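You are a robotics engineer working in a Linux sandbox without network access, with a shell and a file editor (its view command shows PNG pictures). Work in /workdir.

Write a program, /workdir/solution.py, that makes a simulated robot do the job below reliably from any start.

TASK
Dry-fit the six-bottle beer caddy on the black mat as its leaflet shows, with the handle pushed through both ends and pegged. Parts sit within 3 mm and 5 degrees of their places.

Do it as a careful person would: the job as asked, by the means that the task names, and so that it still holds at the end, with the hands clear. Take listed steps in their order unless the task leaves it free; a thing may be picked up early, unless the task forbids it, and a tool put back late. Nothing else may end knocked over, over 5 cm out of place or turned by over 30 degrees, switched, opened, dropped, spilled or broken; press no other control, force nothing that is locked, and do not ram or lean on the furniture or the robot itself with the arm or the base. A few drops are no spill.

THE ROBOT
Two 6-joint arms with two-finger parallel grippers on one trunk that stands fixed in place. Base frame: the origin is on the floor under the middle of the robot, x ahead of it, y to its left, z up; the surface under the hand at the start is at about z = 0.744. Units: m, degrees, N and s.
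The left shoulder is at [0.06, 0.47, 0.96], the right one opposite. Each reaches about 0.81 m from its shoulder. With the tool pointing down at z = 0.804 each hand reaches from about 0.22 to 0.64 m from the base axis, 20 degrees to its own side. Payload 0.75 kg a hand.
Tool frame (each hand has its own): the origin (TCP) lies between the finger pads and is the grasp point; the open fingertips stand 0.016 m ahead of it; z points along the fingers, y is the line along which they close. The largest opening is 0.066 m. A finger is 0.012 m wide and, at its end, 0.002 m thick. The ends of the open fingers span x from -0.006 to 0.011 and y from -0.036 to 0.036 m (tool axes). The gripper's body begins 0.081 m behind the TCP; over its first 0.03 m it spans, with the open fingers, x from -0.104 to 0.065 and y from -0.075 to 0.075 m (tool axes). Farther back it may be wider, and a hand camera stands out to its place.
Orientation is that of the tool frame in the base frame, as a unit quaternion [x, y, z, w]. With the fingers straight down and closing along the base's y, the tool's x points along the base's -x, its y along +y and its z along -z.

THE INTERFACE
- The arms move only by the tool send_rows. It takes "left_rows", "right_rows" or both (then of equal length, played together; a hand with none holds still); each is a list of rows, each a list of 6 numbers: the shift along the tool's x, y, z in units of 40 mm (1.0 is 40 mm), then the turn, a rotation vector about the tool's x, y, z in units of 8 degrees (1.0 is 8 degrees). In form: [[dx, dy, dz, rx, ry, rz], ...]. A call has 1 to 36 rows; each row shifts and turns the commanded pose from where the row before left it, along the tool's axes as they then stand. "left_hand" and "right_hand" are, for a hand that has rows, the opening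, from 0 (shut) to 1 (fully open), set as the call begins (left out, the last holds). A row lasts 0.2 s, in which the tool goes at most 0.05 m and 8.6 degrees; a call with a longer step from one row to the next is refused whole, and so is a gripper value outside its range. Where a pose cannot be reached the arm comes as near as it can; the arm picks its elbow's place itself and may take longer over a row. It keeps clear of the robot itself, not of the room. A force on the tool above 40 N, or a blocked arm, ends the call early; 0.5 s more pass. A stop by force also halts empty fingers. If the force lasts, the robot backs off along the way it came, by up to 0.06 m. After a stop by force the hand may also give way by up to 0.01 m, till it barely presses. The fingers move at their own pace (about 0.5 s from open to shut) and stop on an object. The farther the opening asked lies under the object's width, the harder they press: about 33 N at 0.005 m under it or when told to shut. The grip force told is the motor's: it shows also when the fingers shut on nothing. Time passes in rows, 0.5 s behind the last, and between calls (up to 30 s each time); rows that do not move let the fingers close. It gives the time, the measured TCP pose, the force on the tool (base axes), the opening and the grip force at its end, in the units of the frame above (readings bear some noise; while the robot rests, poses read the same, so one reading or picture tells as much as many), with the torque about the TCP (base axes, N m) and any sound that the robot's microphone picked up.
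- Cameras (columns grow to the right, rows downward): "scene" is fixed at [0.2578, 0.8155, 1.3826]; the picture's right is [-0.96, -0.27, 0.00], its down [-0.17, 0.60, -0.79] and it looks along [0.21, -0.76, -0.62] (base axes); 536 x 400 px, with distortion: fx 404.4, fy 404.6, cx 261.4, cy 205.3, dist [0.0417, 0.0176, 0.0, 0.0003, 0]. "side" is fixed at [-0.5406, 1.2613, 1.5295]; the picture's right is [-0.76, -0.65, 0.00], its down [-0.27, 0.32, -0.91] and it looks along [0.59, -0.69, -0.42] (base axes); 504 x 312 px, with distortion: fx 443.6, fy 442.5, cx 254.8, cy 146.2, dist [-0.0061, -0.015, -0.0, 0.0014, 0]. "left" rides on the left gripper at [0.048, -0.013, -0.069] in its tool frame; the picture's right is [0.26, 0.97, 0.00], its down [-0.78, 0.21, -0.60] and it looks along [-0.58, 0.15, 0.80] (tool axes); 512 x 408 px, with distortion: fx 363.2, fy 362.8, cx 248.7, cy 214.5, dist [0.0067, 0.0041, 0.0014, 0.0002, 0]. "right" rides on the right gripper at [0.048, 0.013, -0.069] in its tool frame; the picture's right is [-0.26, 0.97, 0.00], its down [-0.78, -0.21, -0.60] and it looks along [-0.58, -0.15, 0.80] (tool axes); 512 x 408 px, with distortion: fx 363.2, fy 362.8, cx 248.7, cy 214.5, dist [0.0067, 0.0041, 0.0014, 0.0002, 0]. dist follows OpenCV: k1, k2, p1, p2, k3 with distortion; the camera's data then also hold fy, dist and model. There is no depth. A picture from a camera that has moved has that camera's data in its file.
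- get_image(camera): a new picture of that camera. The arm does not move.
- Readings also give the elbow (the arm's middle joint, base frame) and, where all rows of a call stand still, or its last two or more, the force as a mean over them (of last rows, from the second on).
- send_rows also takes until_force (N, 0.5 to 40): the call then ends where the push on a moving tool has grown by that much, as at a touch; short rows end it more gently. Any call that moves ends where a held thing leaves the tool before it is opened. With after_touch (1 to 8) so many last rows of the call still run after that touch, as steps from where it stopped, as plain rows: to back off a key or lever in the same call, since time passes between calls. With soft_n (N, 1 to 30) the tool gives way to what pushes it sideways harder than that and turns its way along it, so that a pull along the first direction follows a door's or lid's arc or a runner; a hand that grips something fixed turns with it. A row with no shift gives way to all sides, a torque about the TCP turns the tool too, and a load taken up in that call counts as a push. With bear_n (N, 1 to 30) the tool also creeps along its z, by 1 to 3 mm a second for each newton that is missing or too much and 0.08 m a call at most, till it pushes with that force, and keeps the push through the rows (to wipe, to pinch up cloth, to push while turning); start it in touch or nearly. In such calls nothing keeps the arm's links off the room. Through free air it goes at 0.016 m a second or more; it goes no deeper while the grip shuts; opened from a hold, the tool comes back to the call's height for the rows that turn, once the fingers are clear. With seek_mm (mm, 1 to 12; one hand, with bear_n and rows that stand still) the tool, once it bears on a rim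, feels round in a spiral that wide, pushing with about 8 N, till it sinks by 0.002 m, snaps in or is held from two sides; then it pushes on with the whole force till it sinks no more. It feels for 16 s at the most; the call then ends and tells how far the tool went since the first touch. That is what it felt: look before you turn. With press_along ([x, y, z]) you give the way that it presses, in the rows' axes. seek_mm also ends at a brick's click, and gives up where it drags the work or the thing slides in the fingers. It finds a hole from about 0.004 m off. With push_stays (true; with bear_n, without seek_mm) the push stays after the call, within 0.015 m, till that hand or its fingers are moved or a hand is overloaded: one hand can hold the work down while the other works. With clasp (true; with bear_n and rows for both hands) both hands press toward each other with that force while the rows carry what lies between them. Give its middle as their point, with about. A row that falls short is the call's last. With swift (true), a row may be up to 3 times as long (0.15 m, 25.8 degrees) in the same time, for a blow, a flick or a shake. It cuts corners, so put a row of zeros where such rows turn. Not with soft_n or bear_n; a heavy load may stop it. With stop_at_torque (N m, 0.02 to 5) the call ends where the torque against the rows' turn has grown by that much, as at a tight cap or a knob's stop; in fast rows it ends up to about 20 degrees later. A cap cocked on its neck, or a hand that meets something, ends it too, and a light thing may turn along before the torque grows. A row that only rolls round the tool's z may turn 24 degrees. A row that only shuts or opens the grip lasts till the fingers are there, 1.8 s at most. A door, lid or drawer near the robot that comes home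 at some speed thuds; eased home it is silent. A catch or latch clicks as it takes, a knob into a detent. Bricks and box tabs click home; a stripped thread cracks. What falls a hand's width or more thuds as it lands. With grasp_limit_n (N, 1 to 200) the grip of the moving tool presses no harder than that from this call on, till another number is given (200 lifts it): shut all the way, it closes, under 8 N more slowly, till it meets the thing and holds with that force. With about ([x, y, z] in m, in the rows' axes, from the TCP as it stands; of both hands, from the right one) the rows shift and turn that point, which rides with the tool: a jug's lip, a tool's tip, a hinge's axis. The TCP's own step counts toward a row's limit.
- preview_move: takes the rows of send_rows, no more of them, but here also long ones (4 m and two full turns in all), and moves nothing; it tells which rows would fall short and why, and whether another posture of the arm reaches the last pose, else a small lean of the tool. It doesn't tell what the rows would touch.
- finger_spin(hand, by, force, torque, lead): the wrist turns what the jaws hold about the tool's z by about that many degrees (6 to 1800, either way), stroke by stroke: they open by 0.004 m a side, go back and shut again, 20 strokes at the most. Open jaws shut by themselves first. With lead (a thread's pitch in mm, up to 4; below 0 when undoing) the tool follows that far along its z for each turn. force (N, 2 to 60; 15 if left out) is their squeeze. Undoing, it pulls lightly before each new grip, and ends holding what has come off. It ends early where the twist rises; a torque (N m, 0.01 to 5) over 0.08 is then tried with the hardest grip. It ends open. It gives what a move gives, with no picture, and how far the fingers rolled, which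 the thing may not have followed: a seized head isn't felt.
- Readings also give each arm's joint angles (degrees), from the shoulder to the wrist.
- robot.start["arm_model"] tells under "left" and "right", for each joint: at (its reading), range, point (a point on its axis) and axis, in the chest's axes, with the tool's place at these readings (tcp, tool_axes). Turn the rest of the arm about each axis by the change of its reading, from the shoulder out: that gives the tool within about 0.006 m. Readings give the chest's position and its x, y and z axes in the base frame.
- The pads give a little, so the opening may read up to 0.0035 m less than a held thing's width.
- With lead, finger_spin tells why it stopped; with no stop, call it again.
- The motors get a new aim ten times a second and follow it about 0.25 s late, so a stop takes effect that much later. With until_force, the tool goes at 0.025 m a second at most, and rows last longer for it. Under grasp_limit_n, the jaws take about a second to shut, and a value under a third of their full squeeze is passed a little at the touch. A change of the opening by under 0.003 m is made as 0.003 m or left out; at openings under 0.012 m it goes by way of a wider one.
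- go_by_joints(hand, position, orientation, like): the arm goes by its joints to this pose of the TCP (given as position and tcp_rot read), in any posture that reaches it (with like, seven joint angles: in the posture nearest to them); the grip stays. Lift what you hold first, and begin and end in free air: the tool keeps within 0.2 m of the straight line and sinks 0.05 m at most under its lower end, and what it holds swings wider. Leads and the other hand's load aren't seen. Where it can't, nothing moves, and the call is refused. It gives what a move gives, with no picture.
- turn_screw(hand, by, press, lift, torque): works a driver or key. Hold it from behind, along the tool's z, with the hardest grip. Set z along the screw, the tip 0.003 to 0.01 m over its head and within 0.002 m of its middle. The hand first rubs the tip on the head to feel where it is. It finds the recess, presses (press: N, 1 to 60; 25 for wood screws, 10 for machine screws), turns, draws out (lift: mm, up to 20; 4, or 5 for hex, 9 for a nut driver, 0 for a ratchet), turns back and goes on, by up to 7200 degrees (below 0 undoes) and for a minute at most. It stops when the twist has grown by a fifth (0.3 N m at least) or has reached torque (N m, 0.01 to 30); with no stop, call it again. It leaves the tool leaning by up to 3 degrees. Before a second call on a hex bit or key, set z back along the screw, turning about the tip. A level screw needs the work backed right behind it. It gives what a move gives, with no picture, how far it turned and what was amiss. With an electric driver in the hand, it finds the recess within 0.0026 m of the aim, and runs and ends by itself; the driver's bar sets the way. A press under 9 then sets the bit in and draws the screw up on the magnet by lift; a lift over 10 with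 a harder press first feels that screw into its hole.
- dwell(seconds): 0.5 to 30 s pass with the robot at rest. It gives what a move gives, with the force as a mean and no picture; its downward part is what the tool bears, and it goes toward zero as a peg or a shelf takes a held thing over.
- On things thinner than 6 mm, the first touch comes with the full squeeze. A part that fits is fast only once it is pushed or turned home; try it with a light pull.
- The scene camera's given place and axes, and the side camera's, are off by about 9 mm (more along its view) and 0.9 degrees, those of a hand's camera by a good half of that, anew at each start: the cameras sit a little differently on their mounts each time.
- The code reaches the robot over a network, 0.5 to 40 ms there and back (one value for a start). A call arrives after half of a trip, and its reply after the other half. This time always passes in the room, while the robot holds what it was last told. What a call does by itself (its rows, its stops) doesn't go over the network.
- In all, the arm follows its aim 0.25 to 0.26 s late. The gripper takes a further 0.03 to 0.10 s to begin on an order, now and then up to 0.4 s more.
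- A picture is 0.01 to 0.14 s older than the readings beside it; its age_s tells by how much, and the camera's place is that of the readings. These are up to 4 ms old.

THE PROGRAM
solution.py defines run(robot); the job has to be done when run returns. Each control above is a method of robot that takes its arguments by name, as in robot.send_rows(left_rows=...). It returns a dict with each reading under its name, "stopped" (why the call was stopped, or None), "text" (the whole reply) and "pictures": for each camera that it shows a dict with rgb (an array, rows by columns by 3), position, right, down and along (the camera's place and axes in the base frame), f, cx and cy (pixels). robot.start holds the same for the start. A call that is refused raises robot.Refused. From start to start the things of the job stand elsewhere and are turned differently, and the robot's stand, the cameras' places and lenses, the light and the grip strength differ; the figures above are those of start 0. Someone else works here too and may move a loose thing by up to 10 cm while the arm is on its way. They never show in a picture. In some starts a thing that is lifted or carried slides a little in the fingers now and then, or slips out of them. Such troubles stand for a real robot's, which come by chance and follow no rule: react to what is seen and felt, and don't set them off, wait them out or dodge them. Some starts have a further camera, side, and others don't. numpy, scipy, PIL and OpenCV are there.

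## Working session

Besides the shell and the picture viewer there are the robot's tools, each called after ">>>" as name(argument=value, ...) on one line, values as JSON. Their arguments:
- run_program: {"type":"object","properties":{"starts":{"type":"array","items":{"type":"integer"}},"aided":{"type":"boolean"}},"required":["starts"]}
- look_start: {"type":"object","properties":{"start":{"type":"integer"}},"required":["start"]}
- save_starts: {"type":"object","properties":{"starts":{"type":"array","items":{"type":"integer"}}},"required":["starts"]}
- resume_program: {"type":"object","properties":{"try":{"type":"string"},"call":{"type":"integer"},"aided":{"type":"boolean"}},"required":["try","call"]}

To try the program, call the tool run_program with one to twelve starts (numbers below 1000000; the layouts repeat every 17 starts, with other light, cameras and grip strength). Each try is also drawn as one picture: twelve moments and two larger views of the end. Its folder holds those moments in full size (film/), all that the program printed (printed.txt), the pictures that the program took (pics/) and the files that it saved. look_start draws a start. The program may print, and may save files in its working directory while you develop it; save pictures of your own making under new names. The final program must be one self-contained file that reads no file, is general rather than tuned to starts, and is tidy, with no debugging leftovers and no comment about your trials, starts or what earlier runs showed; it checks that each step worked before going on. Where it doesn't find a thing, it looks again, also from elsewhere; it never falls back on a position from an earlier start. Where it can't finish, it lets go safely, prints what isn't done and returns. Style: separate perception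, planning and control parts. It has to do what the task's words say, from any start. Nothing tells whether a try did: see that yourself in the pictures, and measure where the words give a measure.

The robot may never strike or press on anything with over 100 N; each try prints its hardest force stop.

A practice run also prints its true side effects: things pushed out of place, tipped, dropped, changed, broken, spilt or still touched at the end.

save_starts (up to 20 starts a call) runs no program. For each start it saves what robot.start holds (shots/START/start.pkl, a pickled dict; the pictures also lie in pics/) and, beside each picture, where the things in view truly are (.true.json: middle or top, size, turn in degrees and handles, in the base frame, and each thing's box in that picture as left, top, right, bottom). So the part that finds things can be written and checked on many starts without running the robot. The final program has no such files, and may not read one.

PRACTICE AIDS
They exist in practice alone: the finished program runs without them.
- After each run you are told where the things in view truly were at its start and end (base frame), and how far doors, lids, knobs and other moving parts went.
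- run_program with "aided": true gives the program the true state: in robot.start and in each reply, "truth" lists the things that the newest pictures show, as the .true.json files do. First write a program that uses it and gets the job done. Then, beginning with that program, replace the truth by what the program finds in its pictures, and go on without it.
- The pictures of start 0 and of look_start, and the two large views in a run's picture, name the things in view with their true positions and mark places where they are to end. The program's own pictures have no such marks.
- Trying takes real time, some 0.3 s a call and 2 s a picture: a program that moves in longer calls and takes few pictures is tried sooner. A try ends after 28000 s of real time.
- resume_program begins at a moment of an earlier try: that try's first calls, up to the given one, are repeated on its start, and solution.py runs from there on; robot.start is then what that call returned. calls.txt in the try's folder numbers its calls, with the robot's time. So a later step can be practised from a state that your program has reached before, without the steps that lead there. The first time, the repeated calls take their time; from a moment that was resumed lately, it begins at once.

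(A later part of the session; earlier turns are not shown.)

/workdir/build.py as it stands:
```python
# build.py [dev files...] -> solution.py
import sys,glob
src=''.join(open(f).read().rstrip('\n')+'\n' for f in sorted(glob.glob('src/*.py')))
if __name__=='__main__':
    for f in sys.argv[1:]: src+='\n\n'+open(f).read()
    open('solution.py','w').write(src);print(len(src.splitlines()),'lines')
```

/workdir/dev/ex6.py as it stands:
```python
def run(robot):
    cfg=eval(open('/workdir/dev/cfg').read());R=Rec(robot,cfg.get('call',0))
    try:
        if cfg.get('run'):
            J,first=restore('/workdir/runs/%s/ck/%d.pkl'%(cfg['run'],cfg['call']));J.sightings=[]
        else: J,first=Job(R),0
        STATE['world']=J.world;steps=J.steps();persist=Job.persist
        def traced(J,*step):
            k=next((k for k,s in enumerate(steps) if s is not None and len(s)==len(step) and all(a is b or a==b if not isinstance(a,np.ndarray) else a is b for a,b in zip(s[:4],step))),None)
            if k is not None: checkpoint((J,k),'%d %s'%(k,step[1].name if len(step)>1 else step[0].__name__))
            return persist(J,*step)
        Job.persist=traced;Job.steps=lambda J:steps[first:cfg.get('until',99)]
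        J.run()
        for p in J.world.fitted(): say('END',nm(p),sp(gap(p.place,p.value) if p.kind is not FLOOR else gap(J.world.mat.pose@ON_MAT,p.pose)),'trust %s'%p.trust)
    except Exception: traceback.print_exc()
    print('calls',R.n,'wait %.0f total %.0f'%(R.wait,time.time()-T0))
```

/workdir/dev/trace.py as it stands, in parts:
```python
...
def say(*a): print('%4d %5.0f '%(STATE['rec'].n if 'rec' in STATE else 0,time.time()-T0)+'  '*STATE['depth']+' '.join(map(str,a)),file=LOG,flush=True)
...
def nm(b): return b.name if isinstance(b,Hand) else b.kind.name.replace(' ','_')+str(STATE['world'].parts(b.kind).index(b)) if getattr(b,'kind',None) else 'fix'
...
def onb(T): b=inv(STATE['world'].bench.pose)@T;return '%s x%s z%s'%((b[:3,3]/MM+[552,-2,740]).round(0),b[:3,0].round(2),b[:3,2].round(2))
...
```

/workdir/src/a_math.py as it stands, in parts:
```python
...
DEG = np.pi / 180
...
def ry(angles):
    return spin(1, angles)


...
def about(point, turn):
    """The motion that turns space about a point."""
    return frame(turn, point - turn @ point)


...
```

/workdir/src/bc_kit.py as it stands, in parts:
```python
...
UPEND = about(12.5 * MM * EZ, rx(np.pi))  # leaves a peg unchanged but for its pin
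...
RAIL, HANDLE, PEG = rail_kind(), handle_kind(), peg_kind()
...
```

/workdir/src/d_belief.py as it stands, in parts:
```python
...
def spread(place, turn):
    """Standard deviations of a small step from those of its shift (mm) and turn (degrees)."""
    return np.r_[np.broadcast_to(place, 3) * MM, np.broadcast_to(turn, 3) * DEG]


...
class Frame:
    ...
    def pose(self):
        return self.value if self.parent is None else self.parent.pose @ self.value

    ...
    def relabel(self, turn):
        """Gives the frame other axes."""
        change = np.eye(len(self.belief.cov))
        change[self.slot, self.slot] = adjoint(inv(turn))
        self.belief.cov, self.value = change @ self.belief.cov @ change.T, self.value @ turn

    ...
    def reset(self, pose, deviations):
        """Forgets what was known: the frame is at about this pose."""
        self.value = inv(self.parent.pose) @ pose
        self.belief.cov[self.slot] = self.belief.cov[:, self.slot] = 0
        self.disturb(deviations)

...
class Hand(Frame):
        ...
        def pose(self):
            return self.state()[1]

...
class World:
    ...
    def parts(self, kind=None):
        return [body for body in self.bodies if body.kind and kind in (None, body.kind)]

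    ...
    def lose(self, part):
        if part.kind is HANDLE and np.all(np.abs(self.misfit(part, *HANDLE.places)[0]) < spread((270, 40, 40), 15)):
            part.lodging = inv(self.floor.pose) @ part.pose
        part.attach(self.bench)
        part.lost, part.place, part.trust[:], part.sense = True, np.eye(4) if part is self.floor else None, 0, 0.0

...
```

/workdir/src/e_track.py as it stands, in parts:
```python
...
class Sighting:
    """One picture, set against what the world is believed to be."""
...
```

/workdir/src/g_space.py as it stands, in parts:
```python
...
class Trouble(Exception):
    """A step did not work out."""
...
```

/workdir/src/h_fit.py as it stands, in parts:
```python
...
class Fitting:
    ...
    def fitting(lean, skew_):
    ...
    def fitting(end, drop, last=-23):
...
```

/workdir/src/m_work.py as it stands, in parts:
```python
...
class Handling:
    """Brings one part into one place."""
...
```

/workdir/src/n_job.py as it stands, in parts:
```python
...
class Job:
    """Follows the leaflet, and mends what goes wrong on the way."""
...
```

```bash
cd /workdir && cat src/l_crew.py; sed -n 120,380p src/d_belief.py
```

```text
# ---------------------------------------------------------------- control: both arms and the cameras

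class Crew:
    """Takes pictures and moves the arms, keeping each out of the other's way."""

    RESTS = np.array([20, -22, 108, 0, 80, 20]) * DEG

    def __init__(self, robot, world):
        self.robot, self.world = robot, world
        self.drives = {hand: Drive(robot, world, hand) for hand in world.hands.values()}

    def look(self, name, recent=None):
        sighting = Sighting(self.world, name, Picture(self.robot.get_image(camera=name)["pictures"][name]))
        sighting.absorb()
        if name in HANDS:
            sighting.review(recent)
        return sighting

    def space(self, hand, opening=None, others=None):
        part = self.world.held(hand)
        return Space(self.world, hand, opening, part and (part, part.value), others=others)

    def sweep(self, hand, tools, opening=None):
        """The room that an arm and its load take in some tool poses."""
        part = self.world.held(hand)
        return ([Space.arm_of(hand, q, opening) for q in hand.linkage.joints(tools)]
                + ([part.shape.boxes.at(tool @ part.value).grown(8 * MM) for tool in tools] if part else []))

    def rest(self, hand):
        if norm(hand.q - self.RESTS) > 0.1:
            space = self.space(hand)
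            self.drives[hand].travel(space, space.route(hand.q, self.RESTS))

    def go(self, hand, q, opening=None, further=()):
        """Brings an arm to joint angles. The other, if it is idle, first makes room for that and for further tool poses."""
        other = self.world.other(hand)
        room = self.sweep(hand, np.array([hand.linkage.tool(q), *further]), opening)
        if not self.world.held(other) and Space.arm_of(other).clearance(Boxes.join(room), 0.02) < 0.01:
            self.rest(other)
        space = self.space(hand, opening and max(opening, hand.opening))
        try:
            corners = space.explore(hand.q, q, space.SAFE, 150)
        except NoWay:
            if not self.world.held(other):
                self.rest(other)
            space = self.space(hand, opening and max(opening, hand.opening))
            corners = space.route(hand.q, q)
        self.drives[hand].travel(space, corners, opening)

    def watching_opening(self, watcher):
        return watcher.opening if self.world.held(watcher) else FULL_OPEN

    def post(self, watcher, question, others=(), used=()):
        """The posture from which an arm answers a question best, clear of further boxes."""
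        opening, watcher.opening = watcher.opening, self.watching_opening(watcher)
        try:
            space = self.space(watcher, others=[Space.arm_of(self.world.other(watcher)), *others])
            return Lookout(self.world, watcher, used).best(space, question)[0]
        finally:
            watcher.opening = opening

    def stand(self, watcher, q):
        if norm(watcher.q - q) > DEG or watcher.opening < self.watching_opening(watcher) - 5 * MM:
            self.go(watcher, q, None if self.world.held(watcher) else FULL_OPEN)

    def ask(self, watcher, question):
        self.stand(watcher, self.post(watcher, question))
        self.look(watcher.name, question.frame)

    def inspect(self, part, used=()):
        """Looks closely, with an idle hand, at where a part is thought to be."""
        at = part.pose @ frame(place=part.shape.middle)
        for watcher in sorted(self.world.idle(), key=lambda hand: norm(hand.linkage.shoulder - at[:3, 3])):
            with suppress(NoWay):
                with doubting(self.world, part):
                    q = self.post(watcher, Question(self.world, part, (part.parent, at, spread(1, np.inf))), used=used)
                self.stand(watcher, q)
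                return self.look(watcher.name, part)
        raise NoWay(f"the {part.kind.name} cannot be looked at")


class Search:
    """Makes sure that the loose parts are where they are thought to be, and finds those that are not."""

    def __init__(self, crew, sightings=()):
        self.crew, self.world, self.sightings = crew, crew.world, list(sightings)

    def check(self, part):
        used = []
        while not part.lost and abs(part.sureness) < 1 and len(used) < 3:
            part.trust = np.maximum(part.trust, 0)
            self.sightings.append(self.crew.inspect(part, used))
            used.append(self.world.cameras[self.sightings[-1].name].pose[:3, 3])
        if part.trust[0] < 1 or part.sureness < 0:
            self.world.lose(part)
        else:
            part.trust = np.maximum(part.trust, 1)

    def sweep(self, unseen):
        views = [(*Lookout(self.world, hand).widest(self.crew.space(hand, FULL_OPEN), unseen), hand)
                 for hand in self.world.idle()]
        _, q, hand = max(views, key=lambda view: view[0])
        self.crew.stand(hand, q)
        return self.crew.look(hand.name)

    def confirm(self, part, pose, trust):
        """Supposes that a lost part is at a pose, and tells whether close looks bear that out."""
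        part.reset(pose, spread(1.5, 3 if part.kind is PEG else 1))
        part.lost, part.trust[:] = False, (trust, 0)
        for place in self.world.vacant(part.kind):
            if part.may_slide and self.world.adopt(part, place):  # there the joints tell how it lies along its length
                break
        try:
            self.check(part)
        except NoWay:
            self.world.lose(part)
        if not self.world.possible(part, 5 * MM + self.world.slack(part)):
            self.world.lose(part)
        return not part.lost

    def hunt(self, part):
        """Follows the best guess until two cameras from different sides bear it out. Tells whether the part is found."""
        if all(sighting.name in HANDS for sighting in self.sightings):
            self.sightings += [self.crew.look(name) for name in self.world.cameras if name not in HANDS]
        near, small = part.pose[:3, 3], part.kind is PEG
        unseen, struck, refuted, used, best = Unseen(self.world, near), 0, [], [], (0, 0, None)
        for _ in range(14):
            for sighting in self.sightings[struck:]:
                unseen.strike(sighting)
                sighting.picture.shed()
            struck = len(self.sightings)
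            pose, score, witnesses, deniers = Finder(self.world, self.sightings, refuted, None if small else near).guess(part)
            sights = unit(np.reshape(witnesses, (-1, 3)) - pose[:3, 3])
            if norm(pose[:3, 3] - part.pose[:3, 3]) > 0.03:
                used = []
            if deniers < 2 and np.min(sights @ sights.T, initial=1) < np.cos(15 * DEG):
                if self.confirm(part, pose, small):
                    return True
            elif deniers < 2 and score > 20 and len(used) < 3:
                best = max(best, (len(witnesses), score, pose), key=lambda guess: guess[:2])
                part.reset(pose, spread(3, 3))
                with suppress(NoWay):
                    self.sightings.append(self.crew.inspect(part, used + witnesses))
                    used.append(self.world.cameras[self.sightings[-1].name].pose[:3, 3])
                    continue
            refuted += [pose[:3, 3]] if score > 20 else []
            self.sightings.append(self.sweep(unseen))
        return best[0] > 0 and self.confirm(part, best[2], small)

    def seek(self, part):
        """A part is most likely still in its hole, or has fallen into the lowest place under it or back to where it rested."""
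        last, rest, part.rest, middle = part.pose, part.rest, None, part.shape.middle
        seats = [self.world.floor.pose @ place for place in self.world.vacant(part.kind)]
        guesses = [] if part.lodging is None else [self.world.floor.pose @ part.lodging] * 2
        guesses += [seat for seat in seats if norm((apply(seat, middle) - apply(last, middle))[:2]) < 25 * MM][:1]
        guesses += [] if rest is None else [self.world.bench.pose @ rest]
        if not any(self.confirm(part, pose, 0) for pose in guesses):
            part.reset(last, spread(3, 3))
            if not self.hunt(part):
                part.reset(last, spread(3, 3))
        part.sought, part.lodging = part.lost, part.lodging if part.lost else None

    def run(self, parts):
        self.world.searching = True
        try:
            for part in parts:
                self.check(part)
            for part in sorted(parts, key=lambda each: -each.shape.radius):
                if part.lost:
                    self.seek(part)
        finally:
            self.world.searching = False
    def constrain(self, other, at, misses, deviations):
        """Takes in that this frame has to move by the misses against another, where the deviation is finite."""
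        known = np.isfinite(deviations)
        self.belief.measure(self.against(other, at)[known], np.asarray(misses)[known], deviations[known])


class Body(Frame):
    """A solid in the scene. A part also has a kind."""

    rest = None  # its pose on the bench in its rack, or when it was last taken up
    doubted = 0  # how often a hand has drawn back from it since it was last taken
    sense = 0.0  # how far pictures have borne out which faces of the handle have the bores, or which end of a peg the pin
    lodging = None  # its pose in the floor's axes, while it is missed and may still stick out of a hole

    def __init__(self, belief, parent, value, deviations, shape, kind=None):
        super().__init__(belief, parent, value, deviations)
        self.shape, self.kind = shape, kind
        self.lost = self.sought = False
        self.trust = np.zeros(2)  # how far pictures have lately borne out its pose, and its place along its length; 1 is enough
        self.place = None  # where it belongs, in the floor's axes, once it is fitted

    @property
    def root(self):
        """The frame with which this one stands or moves."""
        if self.kind is FLOOR or isinstance(self.parent, Hand):
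            return self
        return self.parent

    @property
    def boxes(self):
        return self.shape.boxes.at(self.pose)

    @property
    def may_slide(self):
        return self.kind is HANDLE or (self.place is None and self.shape.radius > 0.1)

    @property
    def sureness(self):
        return self.trust.min() if self.may_slide else self.trust[0]

    @property
    def mistaken(self):
        """Whether pictures show the bores on the other two faces, or the pin at the other end."""
        return self.sense < -0.5

    @property
    def aloft(self):
        """Whether a loose part hangs in the caddy, rather than lies about."""
        return self.place is None and not isinstance(self.parent, Hand) and self.value[2, 3] > 0.15

    def confine(self):
        """The joints keep a fitted part near its place."""
        off = local(self.place, self.value[:3, 3])
        off = off * [self.kind not in SLIDING, 1, off[2] < 0]
        self.value = moved(self.value, self.place[:3, :3] @ (np.clip(off, -1.8 * MM, 1.8 * MM) - off))

    def play(self):
        """How a part may have shifted unseen, and the pose in whose axes that is told."""
        if isinstance(self.parent, Hand):
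            return spread((6, 0.7, 6), (1.3, 6, 1.3)), self.parent.pose @ frame(place=PAD)
        if self.place is not None and self.kind is not FLOOR:
            return spread((5 if self.kind in SLIDING else 1.5, 1, 3), (7 if self.kind is LONG else 2.5, 1, 0.7)), self.pose
        if self.kind is HANDLE and self.aloft:
            return spread((15, 3, 3), (1, 4, 4)), self.pose
        along, lean = 8 if self.kind is FLOOR else max(200 * self.shape.radius, 8), 3 if self.kind in BOARDS else 0.3
        return spread((along, 8, 0.5), (lean, 0.3, 4)), frame(rz(heading(self.pose)), self.pose[:3, 3])


class Hand(Frame):
    """A tool frame. Its value is a wobble on top of the joints' readings, offsets and give under load."""

    WOBBLE, PLAY = spread(0.7, 0.12), np.array([0.12, 0.15, 0.15, 0.25, 0.25, 0.25]) * DEG

    class Joints:
        def __init__(self, belief, linkage):
            self.belief, self.linkage, self.value = belief, linkage, np.zeros(18)
            self.slot = belief.add(self, np.r_[np.array([0.8, 1.0, 1.2, 2, 2, 2]) * DEG, Hand.PLAY,
                                               np.array([0, 0.1, 0.15, 0.5, 0.5, 0.5]) * DEG])
            self.read = np.zeros(6)

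        def correct(self, step):
            self.value = self.value + step

        def mix(self, read):
            return np.hstack([np.eye(6), np.eye(6), np.diag(self.linkage.loads(read))])

        def true(self, read):
            return read + self.mix(read) @ self.value

        def state(self):
            key = (self.read.tobytes(), self.value.tobytes())
            if getattr(self, "key", None) != key:
                q = self.true(self.read)
                self.key, self.known = key, (q, self.linkage.tool(q), self.linkage.screws(q) @ self.mix(self.read))
            return self.known

        @property
        def pose(self):
            return self.state()[1]

        def motion(self):
            out = np.zeros((6, len(self.belief.cov)))
            out[:, self.slot] = self.state()[2]
            return out

    def __init__(self, belief, name):
        self.name, self.linkage = name, Linkage(name)
        super().__init__(belief, Hand.Joints(belief, self.linkage), np.eye(4), self.WOBBLE)
        self.opening = FULL_OPEN

    @property
    def q(self):
        """The joint angles that the arm truly has."""
        return self.parent.state()[0]

    def reading_for(self, q):
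        """What the joints read when the tool is truly where the angles q put it."""
        q = self.linkage.joints(self.linkage.tool(q) @ inv(self.value))
        return q - (self.parent.true(q) - q)

    def follow(self, reply):
        """Takes in a reading; the tool's pose tells the joint angles more finely than they are given."""
        read = np.delete(reply[self.name + "_joint angles"], 2) * DEG
        tool = self.linkage.tool(read)
        told = frame(Rotation.from_quat(reply[self.name + "_tcp_rot"]).as_matrix(), reply[self.name + "_position"])
        rows = np.vstack([adjoint(inv(tool)) @ self.linkage.screws(read) / spread(0.06, 0.035)[:, None],
                          np.eye(6) / (0.03 * DEG)])
        read = read + np.linalg.lstsq(rows, np.r_[gap(tool, told) / spread(0.06, 0.035), np.zeros(6)], rcond=None)[0]
        self.opening = max(reply[self.name + "_gripper_width"], 0)
        self.move(read)

    def move(self, read):
        """The farther the arm moves, the less its old wobble tells."""
        kept = np.exp(-max(norm(read - self.parent.read) - 0.15 * DEG, 0) / 0.6)
        self.parent.read = read
        play = np.arange(6, 12) + self.parent.slot.start
        index, cov = np.r_[play, self.slot], self.belief.cov
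        cov[index] *= kept
        cov[:, index] *= kept
        cov[index, index] += (1 - kept ** 2) * np.r_[self.PLAY, self.WOBBLE] ** 2
        self.parent.value[6:12] *= kept
        self.value = blend(np.eye(4), self.value, kept)

    def boxes(self):
        return Boxes.join([self.linkage.hand(self.opening).at(self.pose), self.linkage.links(self.q)])

    def fingers(self):
        return [(shape, self.pose @ shift(y=side * self.opening / 2)) for side, shape in FINGERS.items()]


class Camera(Frame):
    def __init__(self, belief, parent, value):
        super().__init__(belief, parent, value, spread((6, 6, 10), 0.7) if parent is None else spread((3, 3, 8), 0.55))
        self.lens = Lens(belief)


class World:
    """The robot, the bench and the parts, as far as they are known."""

    def __init__(self, start):
        self.belief = Belief()
        self.hands = {name: Hand(self.belief, name) for name in HANDS}
        self.follow(start)
        self.cameras, self.pictures = {}, {name: Picture(data) for name, data in start["pictures"].items()}
        for name, picture in self.pictures.items():
            hand = self.hands.get(name)
            self.cameras[name] = Camera(self.belief, hand, inv(hand.pose) @ picture.told if hand else picture.told)
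        self.bench, self.bodies, self.searching = None, [], False

    def follow(self, reply):
        for hand in self.hands.values():
            hand.follow(reply)

    def furnish(self, bench):
        """Expects the racks, and the parts in them, on a bench at about this pose."""
        self.bench = Frame(self.belief, None, bench, spread((10, 10, 3), (0.15, 0.15, 1)))
        self.mat = Body(self.belief, self.bench, shift(x=0.7 * MM), spread((0.7, 0.7, 0.2), (0.02, 0.02, 0.2)), MAT)
        self.bodies = [Body(self.belief, self.bench, np.eye(4), spread((1, 1, 0.3), 0.05), shape) for shape in RACKS]
        self.bodies.append(self.mat)
        for kind, pose, play in RACKED:
            part = Body(self.belief, self.bench, pose, spread(0.3, 0.2), kind.shape, kind)
            part.disturb(spread((*play[:2], 0), (0, 0, play[2])))
            part.rest = pose if kind in BOARDS else None
            self.bodies.append(part)
        for _ in PEG.places:
            self.bodies.append(Body(self.belief, self.bench, np.eye(4), spread(1, 1), PEG.shape, PEG))
            self.bodies[-1].lost = True
        self.floor = self.parts(FLOOR)[0]
        self.floor.place = np.eye(4)

    def parts(self, kind=None):
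        return [body for body in self.bodies if body.kind and kind in (None, body.kind)]

    def fitted(self, kind=None):
        return [part for part in self.parts(kind) if part.place is not None]

    def loose(self, kind=None):
        return [part for part in self.parts(kind) if part.place is None and part.parent is self.bench]

    def vacant(self, kind):
        return [place for place in kind.places if not any(part.place is place for part in self.parts(kind))]

    def misfit(self, part, place, point=(0, 0, 0)):
        """The step from a place to a part, taken at a point of the part, and the twin of the part that is nearest."""
        errors = inv(self.floor.pose @ place) @ part.pose @ part.kind.twins
        nearest = np.argmin(norm(rotvec(errors)))
        return np.r_[apply(errors[nearest], point) - point, rotvec(errors[nearest])], part.kind.twins[nearest]

    def adopt(self, part, place):
        """Counts a part as fitted if it sits in a place, and otherwise as loose. The joints hold it along and across."""
        step, twin = self.misfit(part, place)
        along, lean, pitch = {HANDLE: (3.5, 10, 2.5), PEG: (20, 10, 10), LONG: (5, 16, 2.5)}.get(part.kind, (5, 10, 2.5))
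        sits = not (part.lost or part.mistaken) and np.all(np.abs(step) < spread((along, 3.5, 2.8), (lean, pitch, 10)))
        if part.place is not None and not sits:
            part.trust[:] = 0
        part.attach(self.floor if sits else self.bench)
        part.place = place if sits else None
        if sits:
            part.relabel(twin)
        return sits

    def lose(self, part):
        if part.kind is HANDLE and np.all(np.abs(self.misfit(part, *HANDLE.places)[0]) < spread((270, 40, 40), 15)):
            part.lodging = inv(self.floor.pose) @ part.pose
        part.attach(self.bench)
        part.lost, part.place, part.trust[:], part.sense = True, np.eye(4) if part is self.floor else None, 0, 0.0

    def present(self):
        return [body for body in self.bodies if not body.lost]

    def suspected(self):
        """The room in which a part that is missed may still be, and must not be struck."""
        return [part.shape.boxes.grown(np.array([50, 12, 12]) * MM).at(self.floor.pose @ part.lodging)
                for part in self.parts() if part.lodging is not None]

    def family(self, body):
        return [each for each in self.present() if body in (each, each.parent)]

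    def held(self, hand):
        return next((body for body in self.bodies if body.parent is hand), None)

    def other(self, hand):
        return next(each for each in self.hands.values() if each is not hand)

    def idle(self):
        return [hand for hand in self.hands.values() if not self.held(hand)]

    def possible(self, part, leeway):
        """Whether a part can be where it is thought to be: between the pads, or not sunk into its joints or other things."""
        if part is self.floor:
            return True
        if isinstance(part.parent, Hand):
            return part.boxes.clearance(PADS.at(part.parent.pose), leeway) < leeway
        if part.place is not None:
            return part.value[2, 3] > part.place[2, 3] - 2.8 * MM
        others = [each.boxes for each in self.present() if each is not part]
        return part.shape.core.at(part.pose).clearance(Boxes.join([TABLE.at(self.bench.pose), *others]), 0) > -leeway

    def slack(self, body):
        """How much room a body is given beyond its outline."""
        return 4 * MM if body.kind is PEG and body.parent is self.bench else 0.0
```

```bash
cd /workdir && cat > dev/inj4.py <<'EOF'
_fit0=Handling.fit
def _fit1(H,hold):
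    r=_fit0(H,hold)
    if hold.fitting.halfway and H.part.kind is HANDLE and not STATE.get('inj_h'):
        STATE['inj_h']=1;p=H.part
        p.reset(p.pose@about(np.array([0.02,0,0]),ry(4*DEG)),spread(1,1));H.world.lose(p);say('INJ lost handle, lodging',p.lodging is not None)
        raise Trouble('injected')
    return r
Handling.fit=_fit1
_fill0=Job.fill
def _fill1(J,kind,*a):
    if kind is PEG and not STATE.get('inj_p'):
        STATE['inj_p']=1
        for p in J.world.parts(PEG):
            say('INJ peg',nm(p),p.lost,onb(p.pose),'sense',p.sense)
            if not p.lost: p.relabel(UPEND);p.sense=0.0
    return _fill0(J,kind,*a)
Job.fill=_fill1
_rv=Sighting.review
def _rv1(S,recent=None):
    r=_rv(S,recent)
    if recent is not None and getattr(recent,'kind',None) is PEG: say('sense',nm(recent),'%.2f'%recent.sense)
    return r
Sighting.review=_rv1
EOF
cat dev/cfg; python3 build.py dev/trace.py dev/ex6.py dev/inj4.py
```

```text
dict()
3784 lines
```

>>> run_program(starts=[262,268])

```text
start 262: the program ran to its end; ended at 3411 s after 1161 calls; force stops 0; side effects: none; picture: runs/073_start262/film.png
truly, at the start (base frame, m): caddy floor middle [0.552, -0.002, 0.751], turned -90.0 degrees; end panel middle [0.505, -0.332, 0.874], turned 0.0 degrees; pale slat middle [0.419, 0.395, 0.763], turned 0.0 degrees; red slat middle [0.419, 0.226, 0.763], turned 0.0 degrees; pale slat middle [0.419, 0.311, 0.763], turned 0.0 degrees; top rail middle [0.35, -0.002, 0.757], turned -90.0 degrees; short divider middle [0.505, -0.207, 0.781], turned 0.0 degrees; handle peg middle [0.588, 0.36, 0.77], turned -61.0 degrees; end panel middle [0.505, -0.396, 0.874], turned 0.0 degrees; pale slat middle [0.419, 0.353, 0.763], turned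 0.0 degrees; red slat middle [0.419, 0.185, 0.763], turned 0.0 degrees; pale slat middle [0.419, 0.269, 0.763], turned 0.0 degrees; top rail middle [0.412, -0.002, 0.757], turned -90.0 degrees; short divider middle [0.505, -0.267, 0.781], turned 0.0 degrees; handle peg middle [0.635, 0.262, 0.766], turned -172.0 degrees; long divider middle [0.335, -0.293, 0.786], turned -90.0 degrees
truly, at the end (base frame, m): caddy floor middle [0.552, -0.004, 0.751], turned -93.0 degrees; end panel middle [0.546, -0.116, 0.872], turned -3.0 degrees; pale slat middle [0.476, 0.001, 0.837], turned 87.0 degrees; red slat middle [0.476, 0.001, 0.811], turned 87.0 degrees; pale slat middle [0.477, 0.001, 0.785], turned 87.0 degrees; top rail middle [0.468, 0.001, 0.855], turned -93.0 degrees; short divider middle [0.55, -0.039, 0.795], turned -3.0 degrees; handle peg middle [0.588, 0.36, 0.77], turned -61.0 degrees; end panel middle [0.559, 0.108, 0.872], turned 177.0 degrees; pale slat middle [0.628, -0.008, 0.837], turned 87.0 degrees; red slat middle [0.628, -0.008, 0.811], turned 87.0 degrees; pale slat middle [0.628, -0.008, 0.785], turned 87.0 degrees; top rail middle [0.637, -0.009, 0.855], turned -93.0 degrees; short divider middle [0.554, 0.033, 0.795], turned 177.0 degrees; handle peg middle [0.635, 0.262, 0.766], turned -172.0 degrees; long divider middle [0.552, -0.003, 0.792], turned 87.0 degrees
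Trouble: injected
Trouble: no handle was found
Trouble: no handle was found
Trouble: no handle was found
Trouble: no handle was found
Trouble: no handle was found
Trouble: no handle was found
Trouble: no handle was found
Trouble: no handle was found
Trouble: no handle was found
Trouble: no handle was found
Trouble: no handle was found
Trouble: no handle was found
Trouble: no handle was found
Giving up: too many tries have failed
Not done: one handle is not fitted; one peg is not fitted; one peg is not fitted
calls 1161 wait 1174 total 2554

start 268: the program ran to its end; ended at 2685 s after 1085 calls; force stops 0; side effects: none; picture: runs/073_start268/film.png
truly, at the start (base frame, m): caddy floor middle [0.547, -0.004, 0.751], turned -94.0 degrees; end panel middle [0.505, -0.332, 0.874], turned 0.0 degrees; pale slat middle [0.539, 0.438, 0.748], turned -17.0 degrees; red slat middle [0.417, 0.227, 0.763], turned 0.0 degrees; pale slat middle [0.419, 0.311, 0.763], turned 0.0 degrees; top rail middle [0.35, -0.002, 0.757], turned -90.0 degrees; short divider middle [0.505, -0.207, 0.781], turned 0.0 degrees; handle peg middle [0.58, 0.33, 0.77], turned -52.0 degrees; end panel middle [0.505, -0.396, 0.874], turned 0.0 degrees; pale slat middle [0.419, 0.353, 0.763], turned 0.0 degrees; red slat middle [0.419, 0.185, 0.763], turned 0.0 degrees; pale slat middle [0.419, 0.269, 0.763], turned 0.0 degrees; top rail middle [0.402, 0.003, 0.757], turned -88.0 degrees; short divider middle [0.505, -0.267, 0.781], turned 0.0 degrees; handle peg middle [0.59, 0.212, 0.772], turned -90.0 degrees; long divider middle [0.335, -0.293, 0.786], turned -90.0 degrees
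truly, at the end (base frame, m): caddy floor middle [0.558, -0.046, 0.752], turned -105.0 degrees; end panel middle [0.53, -0.154, 0.874], turned -15.0 degrees; pale slat middle [0.485, -0.026, 0.838], turned -104.0 degrees; red slat middle [0.485, -0.026, 0.812], turned 76.0 degrees; pale slat middle [0.485, -0.026, 0.786], turned 76.0 degrees; top rail middle [0.477, -0.024, 0.856], turned -104.0 degrees; short divider middle [0.55, -0.079, 0.796], turned -15.0 degrees; handle peg middle [0.58, 0.33, 0.77], turned -52.0 degrees; end panel middle [0.586, 0.064, 0.872], turned 165.0 degrees; pale slat middle [0.632, -0.064, 0.838], turned 76.0 degrees; red slat middle [0.632, -0.064, 0.812], turned 76.0 degrees; pale slat middle [0.632, -0.064, 0.786], turned -104.0 degrees; top rail middle [0.64, -0.066, 0.857], turned -105.0 degrees; short divider middle [0.568, -0.01, 0.796], turned -15.0 degrees; handle peg middle [0.59, 0.212, 0.772], turned -90.0 degrees; long divider middle [0.559, -0.045, 0.793], turned 75.0 degrees
Trouble: the pale slat slipped out of the left hand
Trouble: injected
Trouble: the handle is not where it was
Trouble: the right arm was stopped: stopped in row 10 (right hand): the arm was blocked; the commanded pose is now the measured one
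Trouble: the right arm was stopped: stopped in row 5 (right hand): the arm was blocked; the commanded pose is now the measured one
Trouble: the handle slipped out of the right hand
Trouble: no handle was found
Trouble: no handle was found
Trouble: no handle was found
Trouble: no handle was found
Trouble: no handle was found
Trouble: no handle was found
Trouble: no handle was found
Trouble: no handle was found
Trouble: no handle was found
Giving up: too many tries have failed
Not done: one handle is not fitted; one peg is not fitted; one peg is not fitted
calls 1085 wait 1020 total 1990
```

```bash
cd /workdir; cat dev/s.sh dev/lg.sh; ls runs | tail -4; grep -n "INJ\|CHECKPOINT 1[5-8]" runs/073_start262/log.txt runs/073_start268/log.txt
```

```text
#!/bin/bash
# s.sh RUN step: key lines of one step
awk "/CHECKPOINT $2 /{f=1} f&&/CHECKPOINT $(($2+1)) /{exit} f" runs/$1/log.txt | grep -E "${P:-remainder|TROUBLE|  fit [a-z]|  take [a-z]|regain|adopt|slide|seek|back_out|put_down}" | sed 's/  */ /g; s/array//g; s/np\.//g' | cut -c1-${W:-150}
#!/bin/bash
# lg.sh run [from] [to] : condensed log
f=$(ls -d /workdir/runs/$1*/ | head -1)log.txt
grep -v 'joints allow a turn[^,]*, [-0-9.]*\]"\] None' $f | awk -v a=${2:-0} -v b=${3:-99999} '$1>=a && $1<=b' | sed 's/ lead \[[^]]*\]//; s/np.True_/T/; s/np.False_/F/; s/array//g; s/  */ /g' | cut -c1-${W:-190}
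072_start270
072_start271
073_start262
073_start268
runs/073_start262/log.txt:837: 524   598 CHECKPOINT 15 handle 524
runs/073_start262/log.txt:901: 564   648 INJ lost handle, lodging True
runs/073_start268/log.txt:936: 595   644 CHECKPOINT 15 handle 595
runs/073_start268/log.txt:999: 631   692 INJ lost handle, lodging True
```

```bash
cd /workdir && n=$(grep -n "INJ lost" runs/073_start262/log.txt | cut -d: -f1); sed -n "$((n-14)),$((n+50))p" runs/073_start262/log.txt | cut -c1-230
```

```text
 556   638   stroke 
 557   640     glide -> right err [-0.3 -1.9 -0.3] 0.4 lead [ 0.2  -0.29 -1.13  0.28 -0.31 -0.06] F [-17.  -6.  -4.] w 17.0
 558   641     glide -> right err [ 0.1 -1.1 -0.7] 0.6 lead [ 0.06 -0.51 -0.77  0.61 -0.43 -0.22] F [-18.  -8.  -4.] w 17.0
 559   642     glide -> right err [ 0.5 -2.4 -1.7] 0.4 lead [ 0.31 -0.35 -1.44  0.53 -0.03  0.3 ] F [-17.  -9.  -4.] w 17.0
 560   643     glide -> right err [ 0.6 -2.3 -1.9] 0.4 lead [ 0.3  -0.46 -1.28  0.6   0.27  0.17] F [-19.  -9.  -5.] w 17.0
 561   644     look -> left end_panel0 963/0.59 short_divider0 223/0.58 red_slat0 181/0.61 pale_slat0 330/0.48 handle0 401/0.99 | inhand [-3.9  0.6  4.2 -0.8  0.7 -0.1]
 561   644     remainder -> 1.0 of 5.0 astray 5.0 off [ 1.   2.  -2.6 -0.  -0.5 -0.5]
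 561   644   stroke -> True
 562   645   grip -> right  lead [ 0.3  -0.49 -1.25  0.58  0.27  0.31] F [7. 4. 2.] w 47.0
 563   646   glide -> right err [ 0.3 -0.6 -1. ] 0.1 lead [-0.09 -2.09 -0.86  0.02  0.18  0.24] F [ 3.  2. -6.] w 47.0
 564   647   regain -> ('end_panel0', True)
 564   647   regain -> ('floor0', True)
 564   648   look -> left end_panel0 994/0.57 short_divider0 223/0.59 red_slat0 181/0.65 pale_slat0 330/0.51 handle0 465/1.06
 564   648 fit -> (array([109.7,   3.5,  -2.8,   0.1,  -0.4,  -0.1]), 'floor', array([ 0.9, -0.6,  0.5,  0.3,  0. , -3.5]))
 564   648 INJ lost handle, lodging True
 564   648 recover 
 564   648 seek handle0
 564   648   inspect handle0 trust [0. 0.]
 564   648     best -> right promise 1.06
 566   650     travel -> 3 corners q[  8.  37.  58.  58.  74. 150.] right err [-0.4 -1.   1.1] 0.1 lead [-0.08 -0.39  0.04  0.63 -0.32  0.27] F [ 2. -1.  5.] w 65.9
 567   652     look -> right floor0 326/0.50 end_panel0 1147/0.58 end_panel1 487/0.55 long_divider0 184/0.48 short_divider0 91/0.58 short_divider1 202/0.51 red_slat0 76/0.52 red_slat1 64/0.47 pale_slat1 60/0.30 top_rail0 635/0.74 
 567   652   inspect -> trust [3.   2.47]
 567   652   inspect handle0 trust [0. 0.]
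 567   652     best -> right promise 0.61
 568   654     look -> right floor0 326/0.52 end_panel0 1144/0.57 end_panel1 499/0.58 long_divider0 184/0.53 short_divider0 91/0.55 short_divider1 202/0.51 red_slat0 76/0.45 red_slat1 64/0.49 pale_slat0 70/0.48 pale_slat1 60/0.34 
 568   654   inspect -> trust [3.   2.34]
 568   654   inspect handle0 trust [0. 0.]
 568   654     best -> right promise 1.29
 570   658     travel -> 5 corners q[73. 50. 41. -2. 96. 70.] right err [ 3.  -0.4  1.7] 0.4 lead [ 0.33 -1.1   1.25  0.02 -1.2   0.48] F [-2. -6.  3.] w 65.9
 571   659     look -> right floor0 642/0.53 end_panel0 292/0.57 end_panel1 219/0.61 red_slat1 602/0.73 pale_slat1 558/0.67 pale_slat3 283/0.74 handle0 574/0.00!
 571   659   inspect -> trust [-1.   -0.33]
 572   660   look -> scene floor0 329/0.40 end_panel0 184/0.38 end_panel1 479/0.46 long_divider0 73/0.60 red_slat1 71/0.23 pale_slat1 114/0.34 top_rail0 135/0.27 top_rail1 264/0.37
 573   661   look -> side floor0 233/0.43 end_panel0 195/0.57 end_panel1 559/0.53 red_slat0 93/0.26 pale_slat2 68/0.27 top_rail0 218/0.33 top_rail1 210/0.45
 573   664   best -> [ 500. -219.  945.] x[-0.04  1.   -0.06] z[0.6  0.07 0.8 ] score 260 wit 2 [(112, 413), (101, 413), (0, 0), (-3, 16), (0, 0)]
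 573   664   inspect handle0 trust [0. 0.]
 573   665     best -> right promise 1.61
 574   667     travel -> 3 corners q[  66.   37.   91.  -94.   85. -116.] right err [ 0.7 -0.5  1.7] 0.1 lead [-0.12 -0.28 -0.59 -0.5   0.01  0.11] F [-5. -8.  3.] w 65.9
 575   668     look -> right end_panel0 956/0.49 red_slat0 75/0.72 pale_slat2 125/0.71 top_rail0 246/0.69
 575   668   inspect -> trust [0. 0.]
 575   671   best -> [ 500. -217.  945.] x[-0.04  1.   -0.07] z[0.6  0.08 0.8 ] score 233 wit 2 [(119, 419), (106, 401), (0, 0), (-3, 16), (0, 0), (-64, 440)]
 575   671   inspect handle0 trust [0. 0.]
 575   671     best -> right promise 2.52
 576   673     travel -> 3 corners q[ 53.  14. 114. -65.  65.  48.] right err [-0.5  0.9  0.8] 0.1 lead [-0.15 -1.52  0.26 -0.24 -0.27  0.55] F [ 6. 11. -4.] w 65.9
 577   674     look -> right end_panel0 268/0.45 pale_slat2 64/0.25 top_rail0 152/0.47
 577   674   inspect -> trust [0. 0.]
 577   678   best -> [ 561. -129. 1008.] x[-0.41 -0.81 -0.42] z[-0.66 -0.05  0.75] score 244 wit 2 [(80, 662), (48, 644), (0, 0), (0, 0), (-14, 81), (0, 0), (0, 0)]
 577   678   inspect handle0 trust [0. 0.]
 577   678     best -> right promise 2.00
 578   680     travel -> 2 corners q[22. 12. 84. 42. 55. 44.] right err [ 0.7 -0.8  0.6] 0.2 lead [ 0.03 -1.86 -0.7   0.28 -0.37  0.05] F [ 6.  2. -4.] w 65.9
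 579   681     look -> right floor0 463/0.38 end_panel0 1064/0.50 long_divider0 227/0.49 short_divider0 298/0.55 short_divider1 292/0.49 red_slat0 205/0.10! pale_slat0 157/0.43 pale_slat2 184/-0.12! top_rail0 520/0.22! top_rail1 4
 579   681   inspect -> trust [0. 0.]
 579   685   best -> [ 561. -131. 1008.] x[-0.43 -0.79 -0.43] z[-0.66 -0.05  0.75] score 292 wit 2 [(84, 696), (63, 662), (0, 0), (0, 0), (-15, 85), (0, 0), (0, 0), (-42, 239)]
 579   685   inspect handle0 trust [0. 0.]
 579   685     best -> right promise 1.84
 581   687     travel -> 2 corners q[ 22.  11.  84.  43.  39. 155.] right err [-1.4  0.1 -2.7] 0.5 lead [ 0.13 -1.78 -0.27  0.05 -0.6   0.3 ] F [ 6.  2. -3.] w 65.9
 582   688     regain -> ('long_divider0', False)
 582   688     look -> right floor0 361/0.37 end_panel0 814/0.53 end_panel1 351/0.55 long_divider0 168/-0.04! short_divider0 117/0.48 short_divider1 310/0.42! red_slat0 246/0.28 red_slat1 263/0.38 pale_slat0 166/0.28 pale_slat1 17
 582   688   inspect -> trust [0. 0.]
 582   693   best -> [ 561. -130. 1007.] x[-0.43 -0.79 -0.44] z[-0.64 -0.07  0.76] score 216 wit 2 [(102, 657), (58, 655), (0, 0), (0, 0), (-15, 85), (0, 0), (0, 0), (-46, 239), (-105, 557)]
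 582   693   sweep 568
 583   695     travel -> 3 corners q[ 62.  26. 105. -44.  67. 122.] left err [-0.3 -1.   1.1] 0.4 lead [ 0.03 -1.58  0.07 -0.28  0.32 -0.02] F [  7. -10.  -6.] w 65.9
 584   696     look -> left peg0 94/0.76
 584   701   best -> [ 617. -124.  867.] x[0.06 1.   0.01] z[-1.    0.06 -0.05] score 192 wit 1 [(17, 315), (13, 305), (0, 0), (-1, 5), (-2, 29), (-45, 263), (-2, 10), (209, 458), (16, 115), (0, 0)]
 584   701   inspect handle0 trust [0. 0.]
 584   701     best -> right promise 1.52
```

```bash
cd /workdir && sed -n 1,139p src/bc_kit.py; grep -n "possible(\|threaded" src/*.py
```

```text
# ---------------------------------------------------------------- the kit and its bench

QUARTER = rz(90 * DEG)
TURNS_Z = [np.eye(4), frame(rz(np.pi))]
TURNS_XZ = TURNS_Z + [frame(rx(np.pi)), frame(ry(np.pi))]
ROLL = frame(rx(90 * DEG))  # leaves the handle unchanged but for its bores
UPEND = about(12.5 * MM * EZ, rx(np.pi))  # leaves a peg unchanged but for its pin
MORTISE, CROSSING, SLOT, POST, BORE = 112, 35.85, 76.1, 84.5, 127.2  # mm from the floor's middle


class Kind:
    """One sort of part: its solid, the turns that leave it unchanged, and its places in the floor's axes."""

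    def __init__(self, name, shape, twins, places, red=False):
        self.name, self.shape, self.twins, self.places, self.red = name, shape, np.array(twins), places, red
        volumes = np.prod(2 * shape.boxes.halves, 1)
        self.weight, self.centre = 9.81 * 560 * volumes.sum(), volumes @ shape.boxes.poses[:, :3, 3] / volumes.sum()


def placed(turn, x, y, z):
    return frame(turn, np.array([x, y, z]) * MM)


def floor_kind():
    inner, outer = MORTISE - 6.4, MORTISE + 6.4
    mortises = [oblong(s * inner, s * outer, -40.5, 40.5) for s in (1, -1)]
    with_groove = mirrored([(inner, -3.4), (inner, -40.5), (outer, -40.5), (outer, 40.5), (inner, 40.5), (inner, 3.4)])
    outline = oblong(-132, 132, -95, 95)
    shape = Shape([Prism("xyz", outline, -18, -6, mortises), Prism("xyz", outline, -6, 0, [with_groove])],
                  boxes=Boxes.spanning((-inner, inner, -40.5, 40.5, -18, 0),
                                       (-132, 132, 40.5, 95, -18, 0), (-132, 132, -95, -40.5, -18, 0),
                                       (outer, 132, -40.5, 40.5, -18, 0), (-132, -outer, -40.5, 40.5, -18, 0)))
    return Kind("floor", shape, TURNS_Z, [])


def panel_kind():
    half = [(38, -16), (40, -14), (40, 0), (95, 0), (95, 90), (89.4, 90), (89.4, 103), (87.4, 105), (81.6, 105),
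            (79.6, 103), (79.6, 12), (72.6, 12), (72.6, 88.5), (71.1, 90), (63.7, 90), (63.7, 106), (27.8, 206.8),
            (27.3, 222.5), (21.2, 235), (8, 240)]
    side = Boxes.join([Boxes.spanning((79.6, 89.4, -6, 6, 90, 105)),
                       Boxes.spanning((-30, 0, -6, 6, 0, 107)).at(placed(ry(-np.arctan2(35.9, 100.8)), 63.7, 0, 106))])
    boxes = Boxes.join([Boxes.spanning((-40, 40, -6, 6, -16, 0), (-95, 95, -6, 6, 0, 90), (-63.7, 63.7, -6, 6, 90, 106),
                                       (-27.8, 27.8, -6, 6, 106, 240)), *[side.at(turn) for turn in TURNS_Z]])
    shape = Shape([Prism("xzy", mirrored(half), -6, 6, [oblong(-9.7, 9.7, 207.1, 226.6)])], boxes=boxes)
    return Kind("end panel", shape, TURNS_Z, [placed(QUARTER, s * MORTISE, 0, 0) for s in (1, -1)])


def long_divider_kind():
    outer, inner = CROSSING + 3.45, CROSSING - 3.45
    half = [(102, 0), (105, 3), (105, 76), (outer + 2, 76), (outer, 74), (outer, 41), (inner, 41), (inner, 74),
            (inner - 2, 76)]
    return Kind("long divider", Shape([Prism("xzy", mirrored(half), -3, 3)]), TURNS_Z, [placed(np.eye(3), 0, 0, -6)])


def short_divider_kind():
    half = [(3.5, 35.5), (3.5, 2), (5.5, 0), (67.5, 0), (67.5, 70)]
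    return Kind("short divider", Shape([Prism("xzy", mirrored(half), -3, 3)]), TURNS_Z,
                [placed(QUARTER, s * CROSSING, 0, 0) for s in (1, -1)])


def slat_kind(name, heights, red):
    half = [(105.2, -6), (105.2, -2.9), (124, -2.9), (124, 2.9), (105.2, 2.9), (105.2, 6)]
    shape = Shape([Prism("xyz", mirrored(half), -13, 13)],
                  boxes=Boxes.spanning((-105.2, 105.2, -6, 6, -13, 13), (-124, 124, -2.9, 2.9, -13, 13)))
    return Kind(name, shape, TURNS_XZ, [placed(np.eye(3), 0, s * SLOT, z) for z in heights for s in (1, -1)], red)


def rail_kind():
    holes = [oblong(s * MORTISE - 6.7, s * MORTISE + 6.7, -5.6, 5.6) for s in (1, -1)]
    return Kind("top rail", Shape([Prism("xyz", oblong(-130, 130, -16, 16), -5.5, 5.5, holes)]), TURNS_XZ,
                [placed(np.eye(3), 0, s * POST, 95.5) for s in (1, -1)])


def handle_kind():
    section = mirrored([(8.3, -9), (9, -8.3), (9, 8.3), (8.3, 9)])
    rims = [ring_mark(s * BORE, 0, z, 4.5) for s in (1, -1) for z in (9, -9)]
    return Kind("handle", Shape([Prism("yzx", section, -147.3, 147.3)], rims, rounded=True), TURNS_XZ,
                [placed(np.eye(3), 0, 0, 216.1)])


def peg_kind():
    shape = Shape([Prism("xyz", circle(0, 0, 7.5), 0, 25), Prism("xyz", circle(0, 0, 4), -26, 0)])
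    return Kind("peg", shape, [frame(rz(k * 15 * DEG)) for k in range(24)],
                [placed(np.eye(3), s * BORE, 0, 225.1) for s in (1, -1)], red=True)


FLOOR, PANEL, LONG, SHORT = floor_kind(), panel_kind(), long_divider_kind(), short_divider_kind()
PALE, RED = slat_kind("pale slat", (25, 77), False), slat_kind("red slat", (51,), True)
RAIL, HANDLE, PEG = rail_kind(), handle_kind(), peg_kind()
BOARDS = (PANEL, LONG, SHORT)  # the parts that stand on edge in their racks, and can lean there
SLIDING = (HANDLE, PEG)  # the parts that can still shift lengthwise when they are fitted
LOOKALIKES = {HANDLE: ROLL, PEG: UPEND}  # the turns that are easily overlooked
PEEPHOLE = Boxes.spanning((-10, 10, -0.1, 0.1, 207, 227))  # what shows through a panel's hole is too dark to be told
CADDY = Boxes.spanning((-135, 135, -100, 100, 0, 250))  # the room that it takes above its floor

# The bench's axes: the origin on the table under the mat's middle, x away from the robot, y to the left.
TABLE_HEIGHT = 0.74
MAT = Shape([block(-108.5, 108.5, -154.5, 154.5, 0, 2)])
ON_MAT = placed(QUARTER.T, 0, 0, 20)
NOTCHES = 187.2 + 42.1 * np.arange(6)


def racks():
    """The plates and racks that are screwed to the bench."""
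    walls = np.r_[171, np.c_[NOTCHES - 6.6, NOTCHES + 6.6].ravel(), 413]
    comb = [(171, 4), *[(y, z) for a, b in walls.reshape(-1, 2) for y, z in ((a, 10), (a, 19.5), (b, 19.5), (b, 10))][1:-1],
            (413, 4)]
    spans = [(-223.5, -203.4), (-63.2, -43.2)]
    teeth = Boxes.spanning(*[(*span, a, b, 4, 19.5) for span in spans for a, b in walls.reshape(-1, 2)])
    slats = [block(-266.5, 68, 165, 416, 0, 4), block(20.3, 56.3, 190.1, 295.3, 4, 32.2)]
    rails = [block(-273, -119, -140, 140, 0, 4), *[block(-271, -122, s * 75, s * 85, 4, 12) for s in (1, -1)]]
    boards = [block(-266.5, 68, -416, -165, 0, 4),
              *[block(-101, 9, a, b, 4, 21.6)
                for a, b in ((-201.3, -183), (-261.3, -208.7), (-323, -268.7), (-386.8, -336.6), (-413, -400.2))],
              *[block(-217 + t * 3.7, -217 + t * 15.3, -290.5 + s * 59.5, -290.5 + s * 80, 4, 28)
                for s in (1, -1) for t in (1, -1)]]
    holes = [ring_mark(38.3, y, 32.2, 4.9) for y in (215.1, 270.2)]
    return [Shape(slats + [Prism("yzx", comb, *span) for span in spans], holes, boxes=Boxes.join([teeth, Shape(slats).boxes])),
            Shape(rails), Shape(boards)]


RACKS = racks()
# Each part in its rack, with its play there along and across (mm) and in turn (degrees).
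RACKED = [(FLOOR, ON_MAT, (6, 6, 2.5)), *[(PANEL, placed(np.eye(3), -47, y, 22), (2, 0.7, 0.3)) for y in (-330.3, -393.8)],
          (LONG, placed(QUARTER, -217, -290.7, 8), (5, 0.5, 0.3)),
          *[(SHORT, placed(np.eye(3), -47, y, 6), (4, 0.7, 0.3)) for y in (-205.3, -265.3)],
          *[(RED if k < 2 else PALE, placed(np.eye(3), -133, y, 23), (7, 0.6, 0.3)) for k, y in enumerate(NOTCHES)],
          *[(RAIL, placed(QUARTER, x, 0, 17.5), (6, 5, 2.5)) for x in (-140, -202)],
          (HANDLE, placed(QUARTER, -260, -10, 21), (15, 6, 2.5))]
# The table, the wall, the leaflet and the neighbours' things, none of which may be touched.
TABLE = Boxes.spanning((-310, 500, -1500, 1500, -60, 0))
TABLE_TOP = Shape([block(-307, 330, -1500, 439, -40, 0), block(-400, 330, 444.3, 1500, -40, 0)], boxes=TABLE)
STRAYS = Boxes.spanning((-310, 330, -432, 600, 0, 65))  # where a part may lie while it is not known where
SURROUNDINGS = Boxes.join([
    Boxes.spanning((330, 500, -1500, 1500, 0, 1200), (-310, 330, -1100, -432, 0, 45), (-310, 330, 600, 1500, 0, 140),
                   (130, 330, -1100, -470, 0, 260)),
    Boxes.spanning((0, 120, -50, 400, 0, 295)).at(placed(ry(28 * DEG), 128, 0, 0))])
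src/d_belief.py:367:    def possible(self, part, leeway):
src/e_track.py:230:        if self.lay(frames) and self.world.possible(body, 4 * MM):
src/h_fit.py:250:def threaded(world):
src/h_fit.py:256:    if threaded(world):
src/l_crew.py:119:        if not self.world.possible(part, 5 * MM + self.world.slack(part)):
src/m_work.py:133:        if self.part.kind is HANDLE and threaded(self.world):
```

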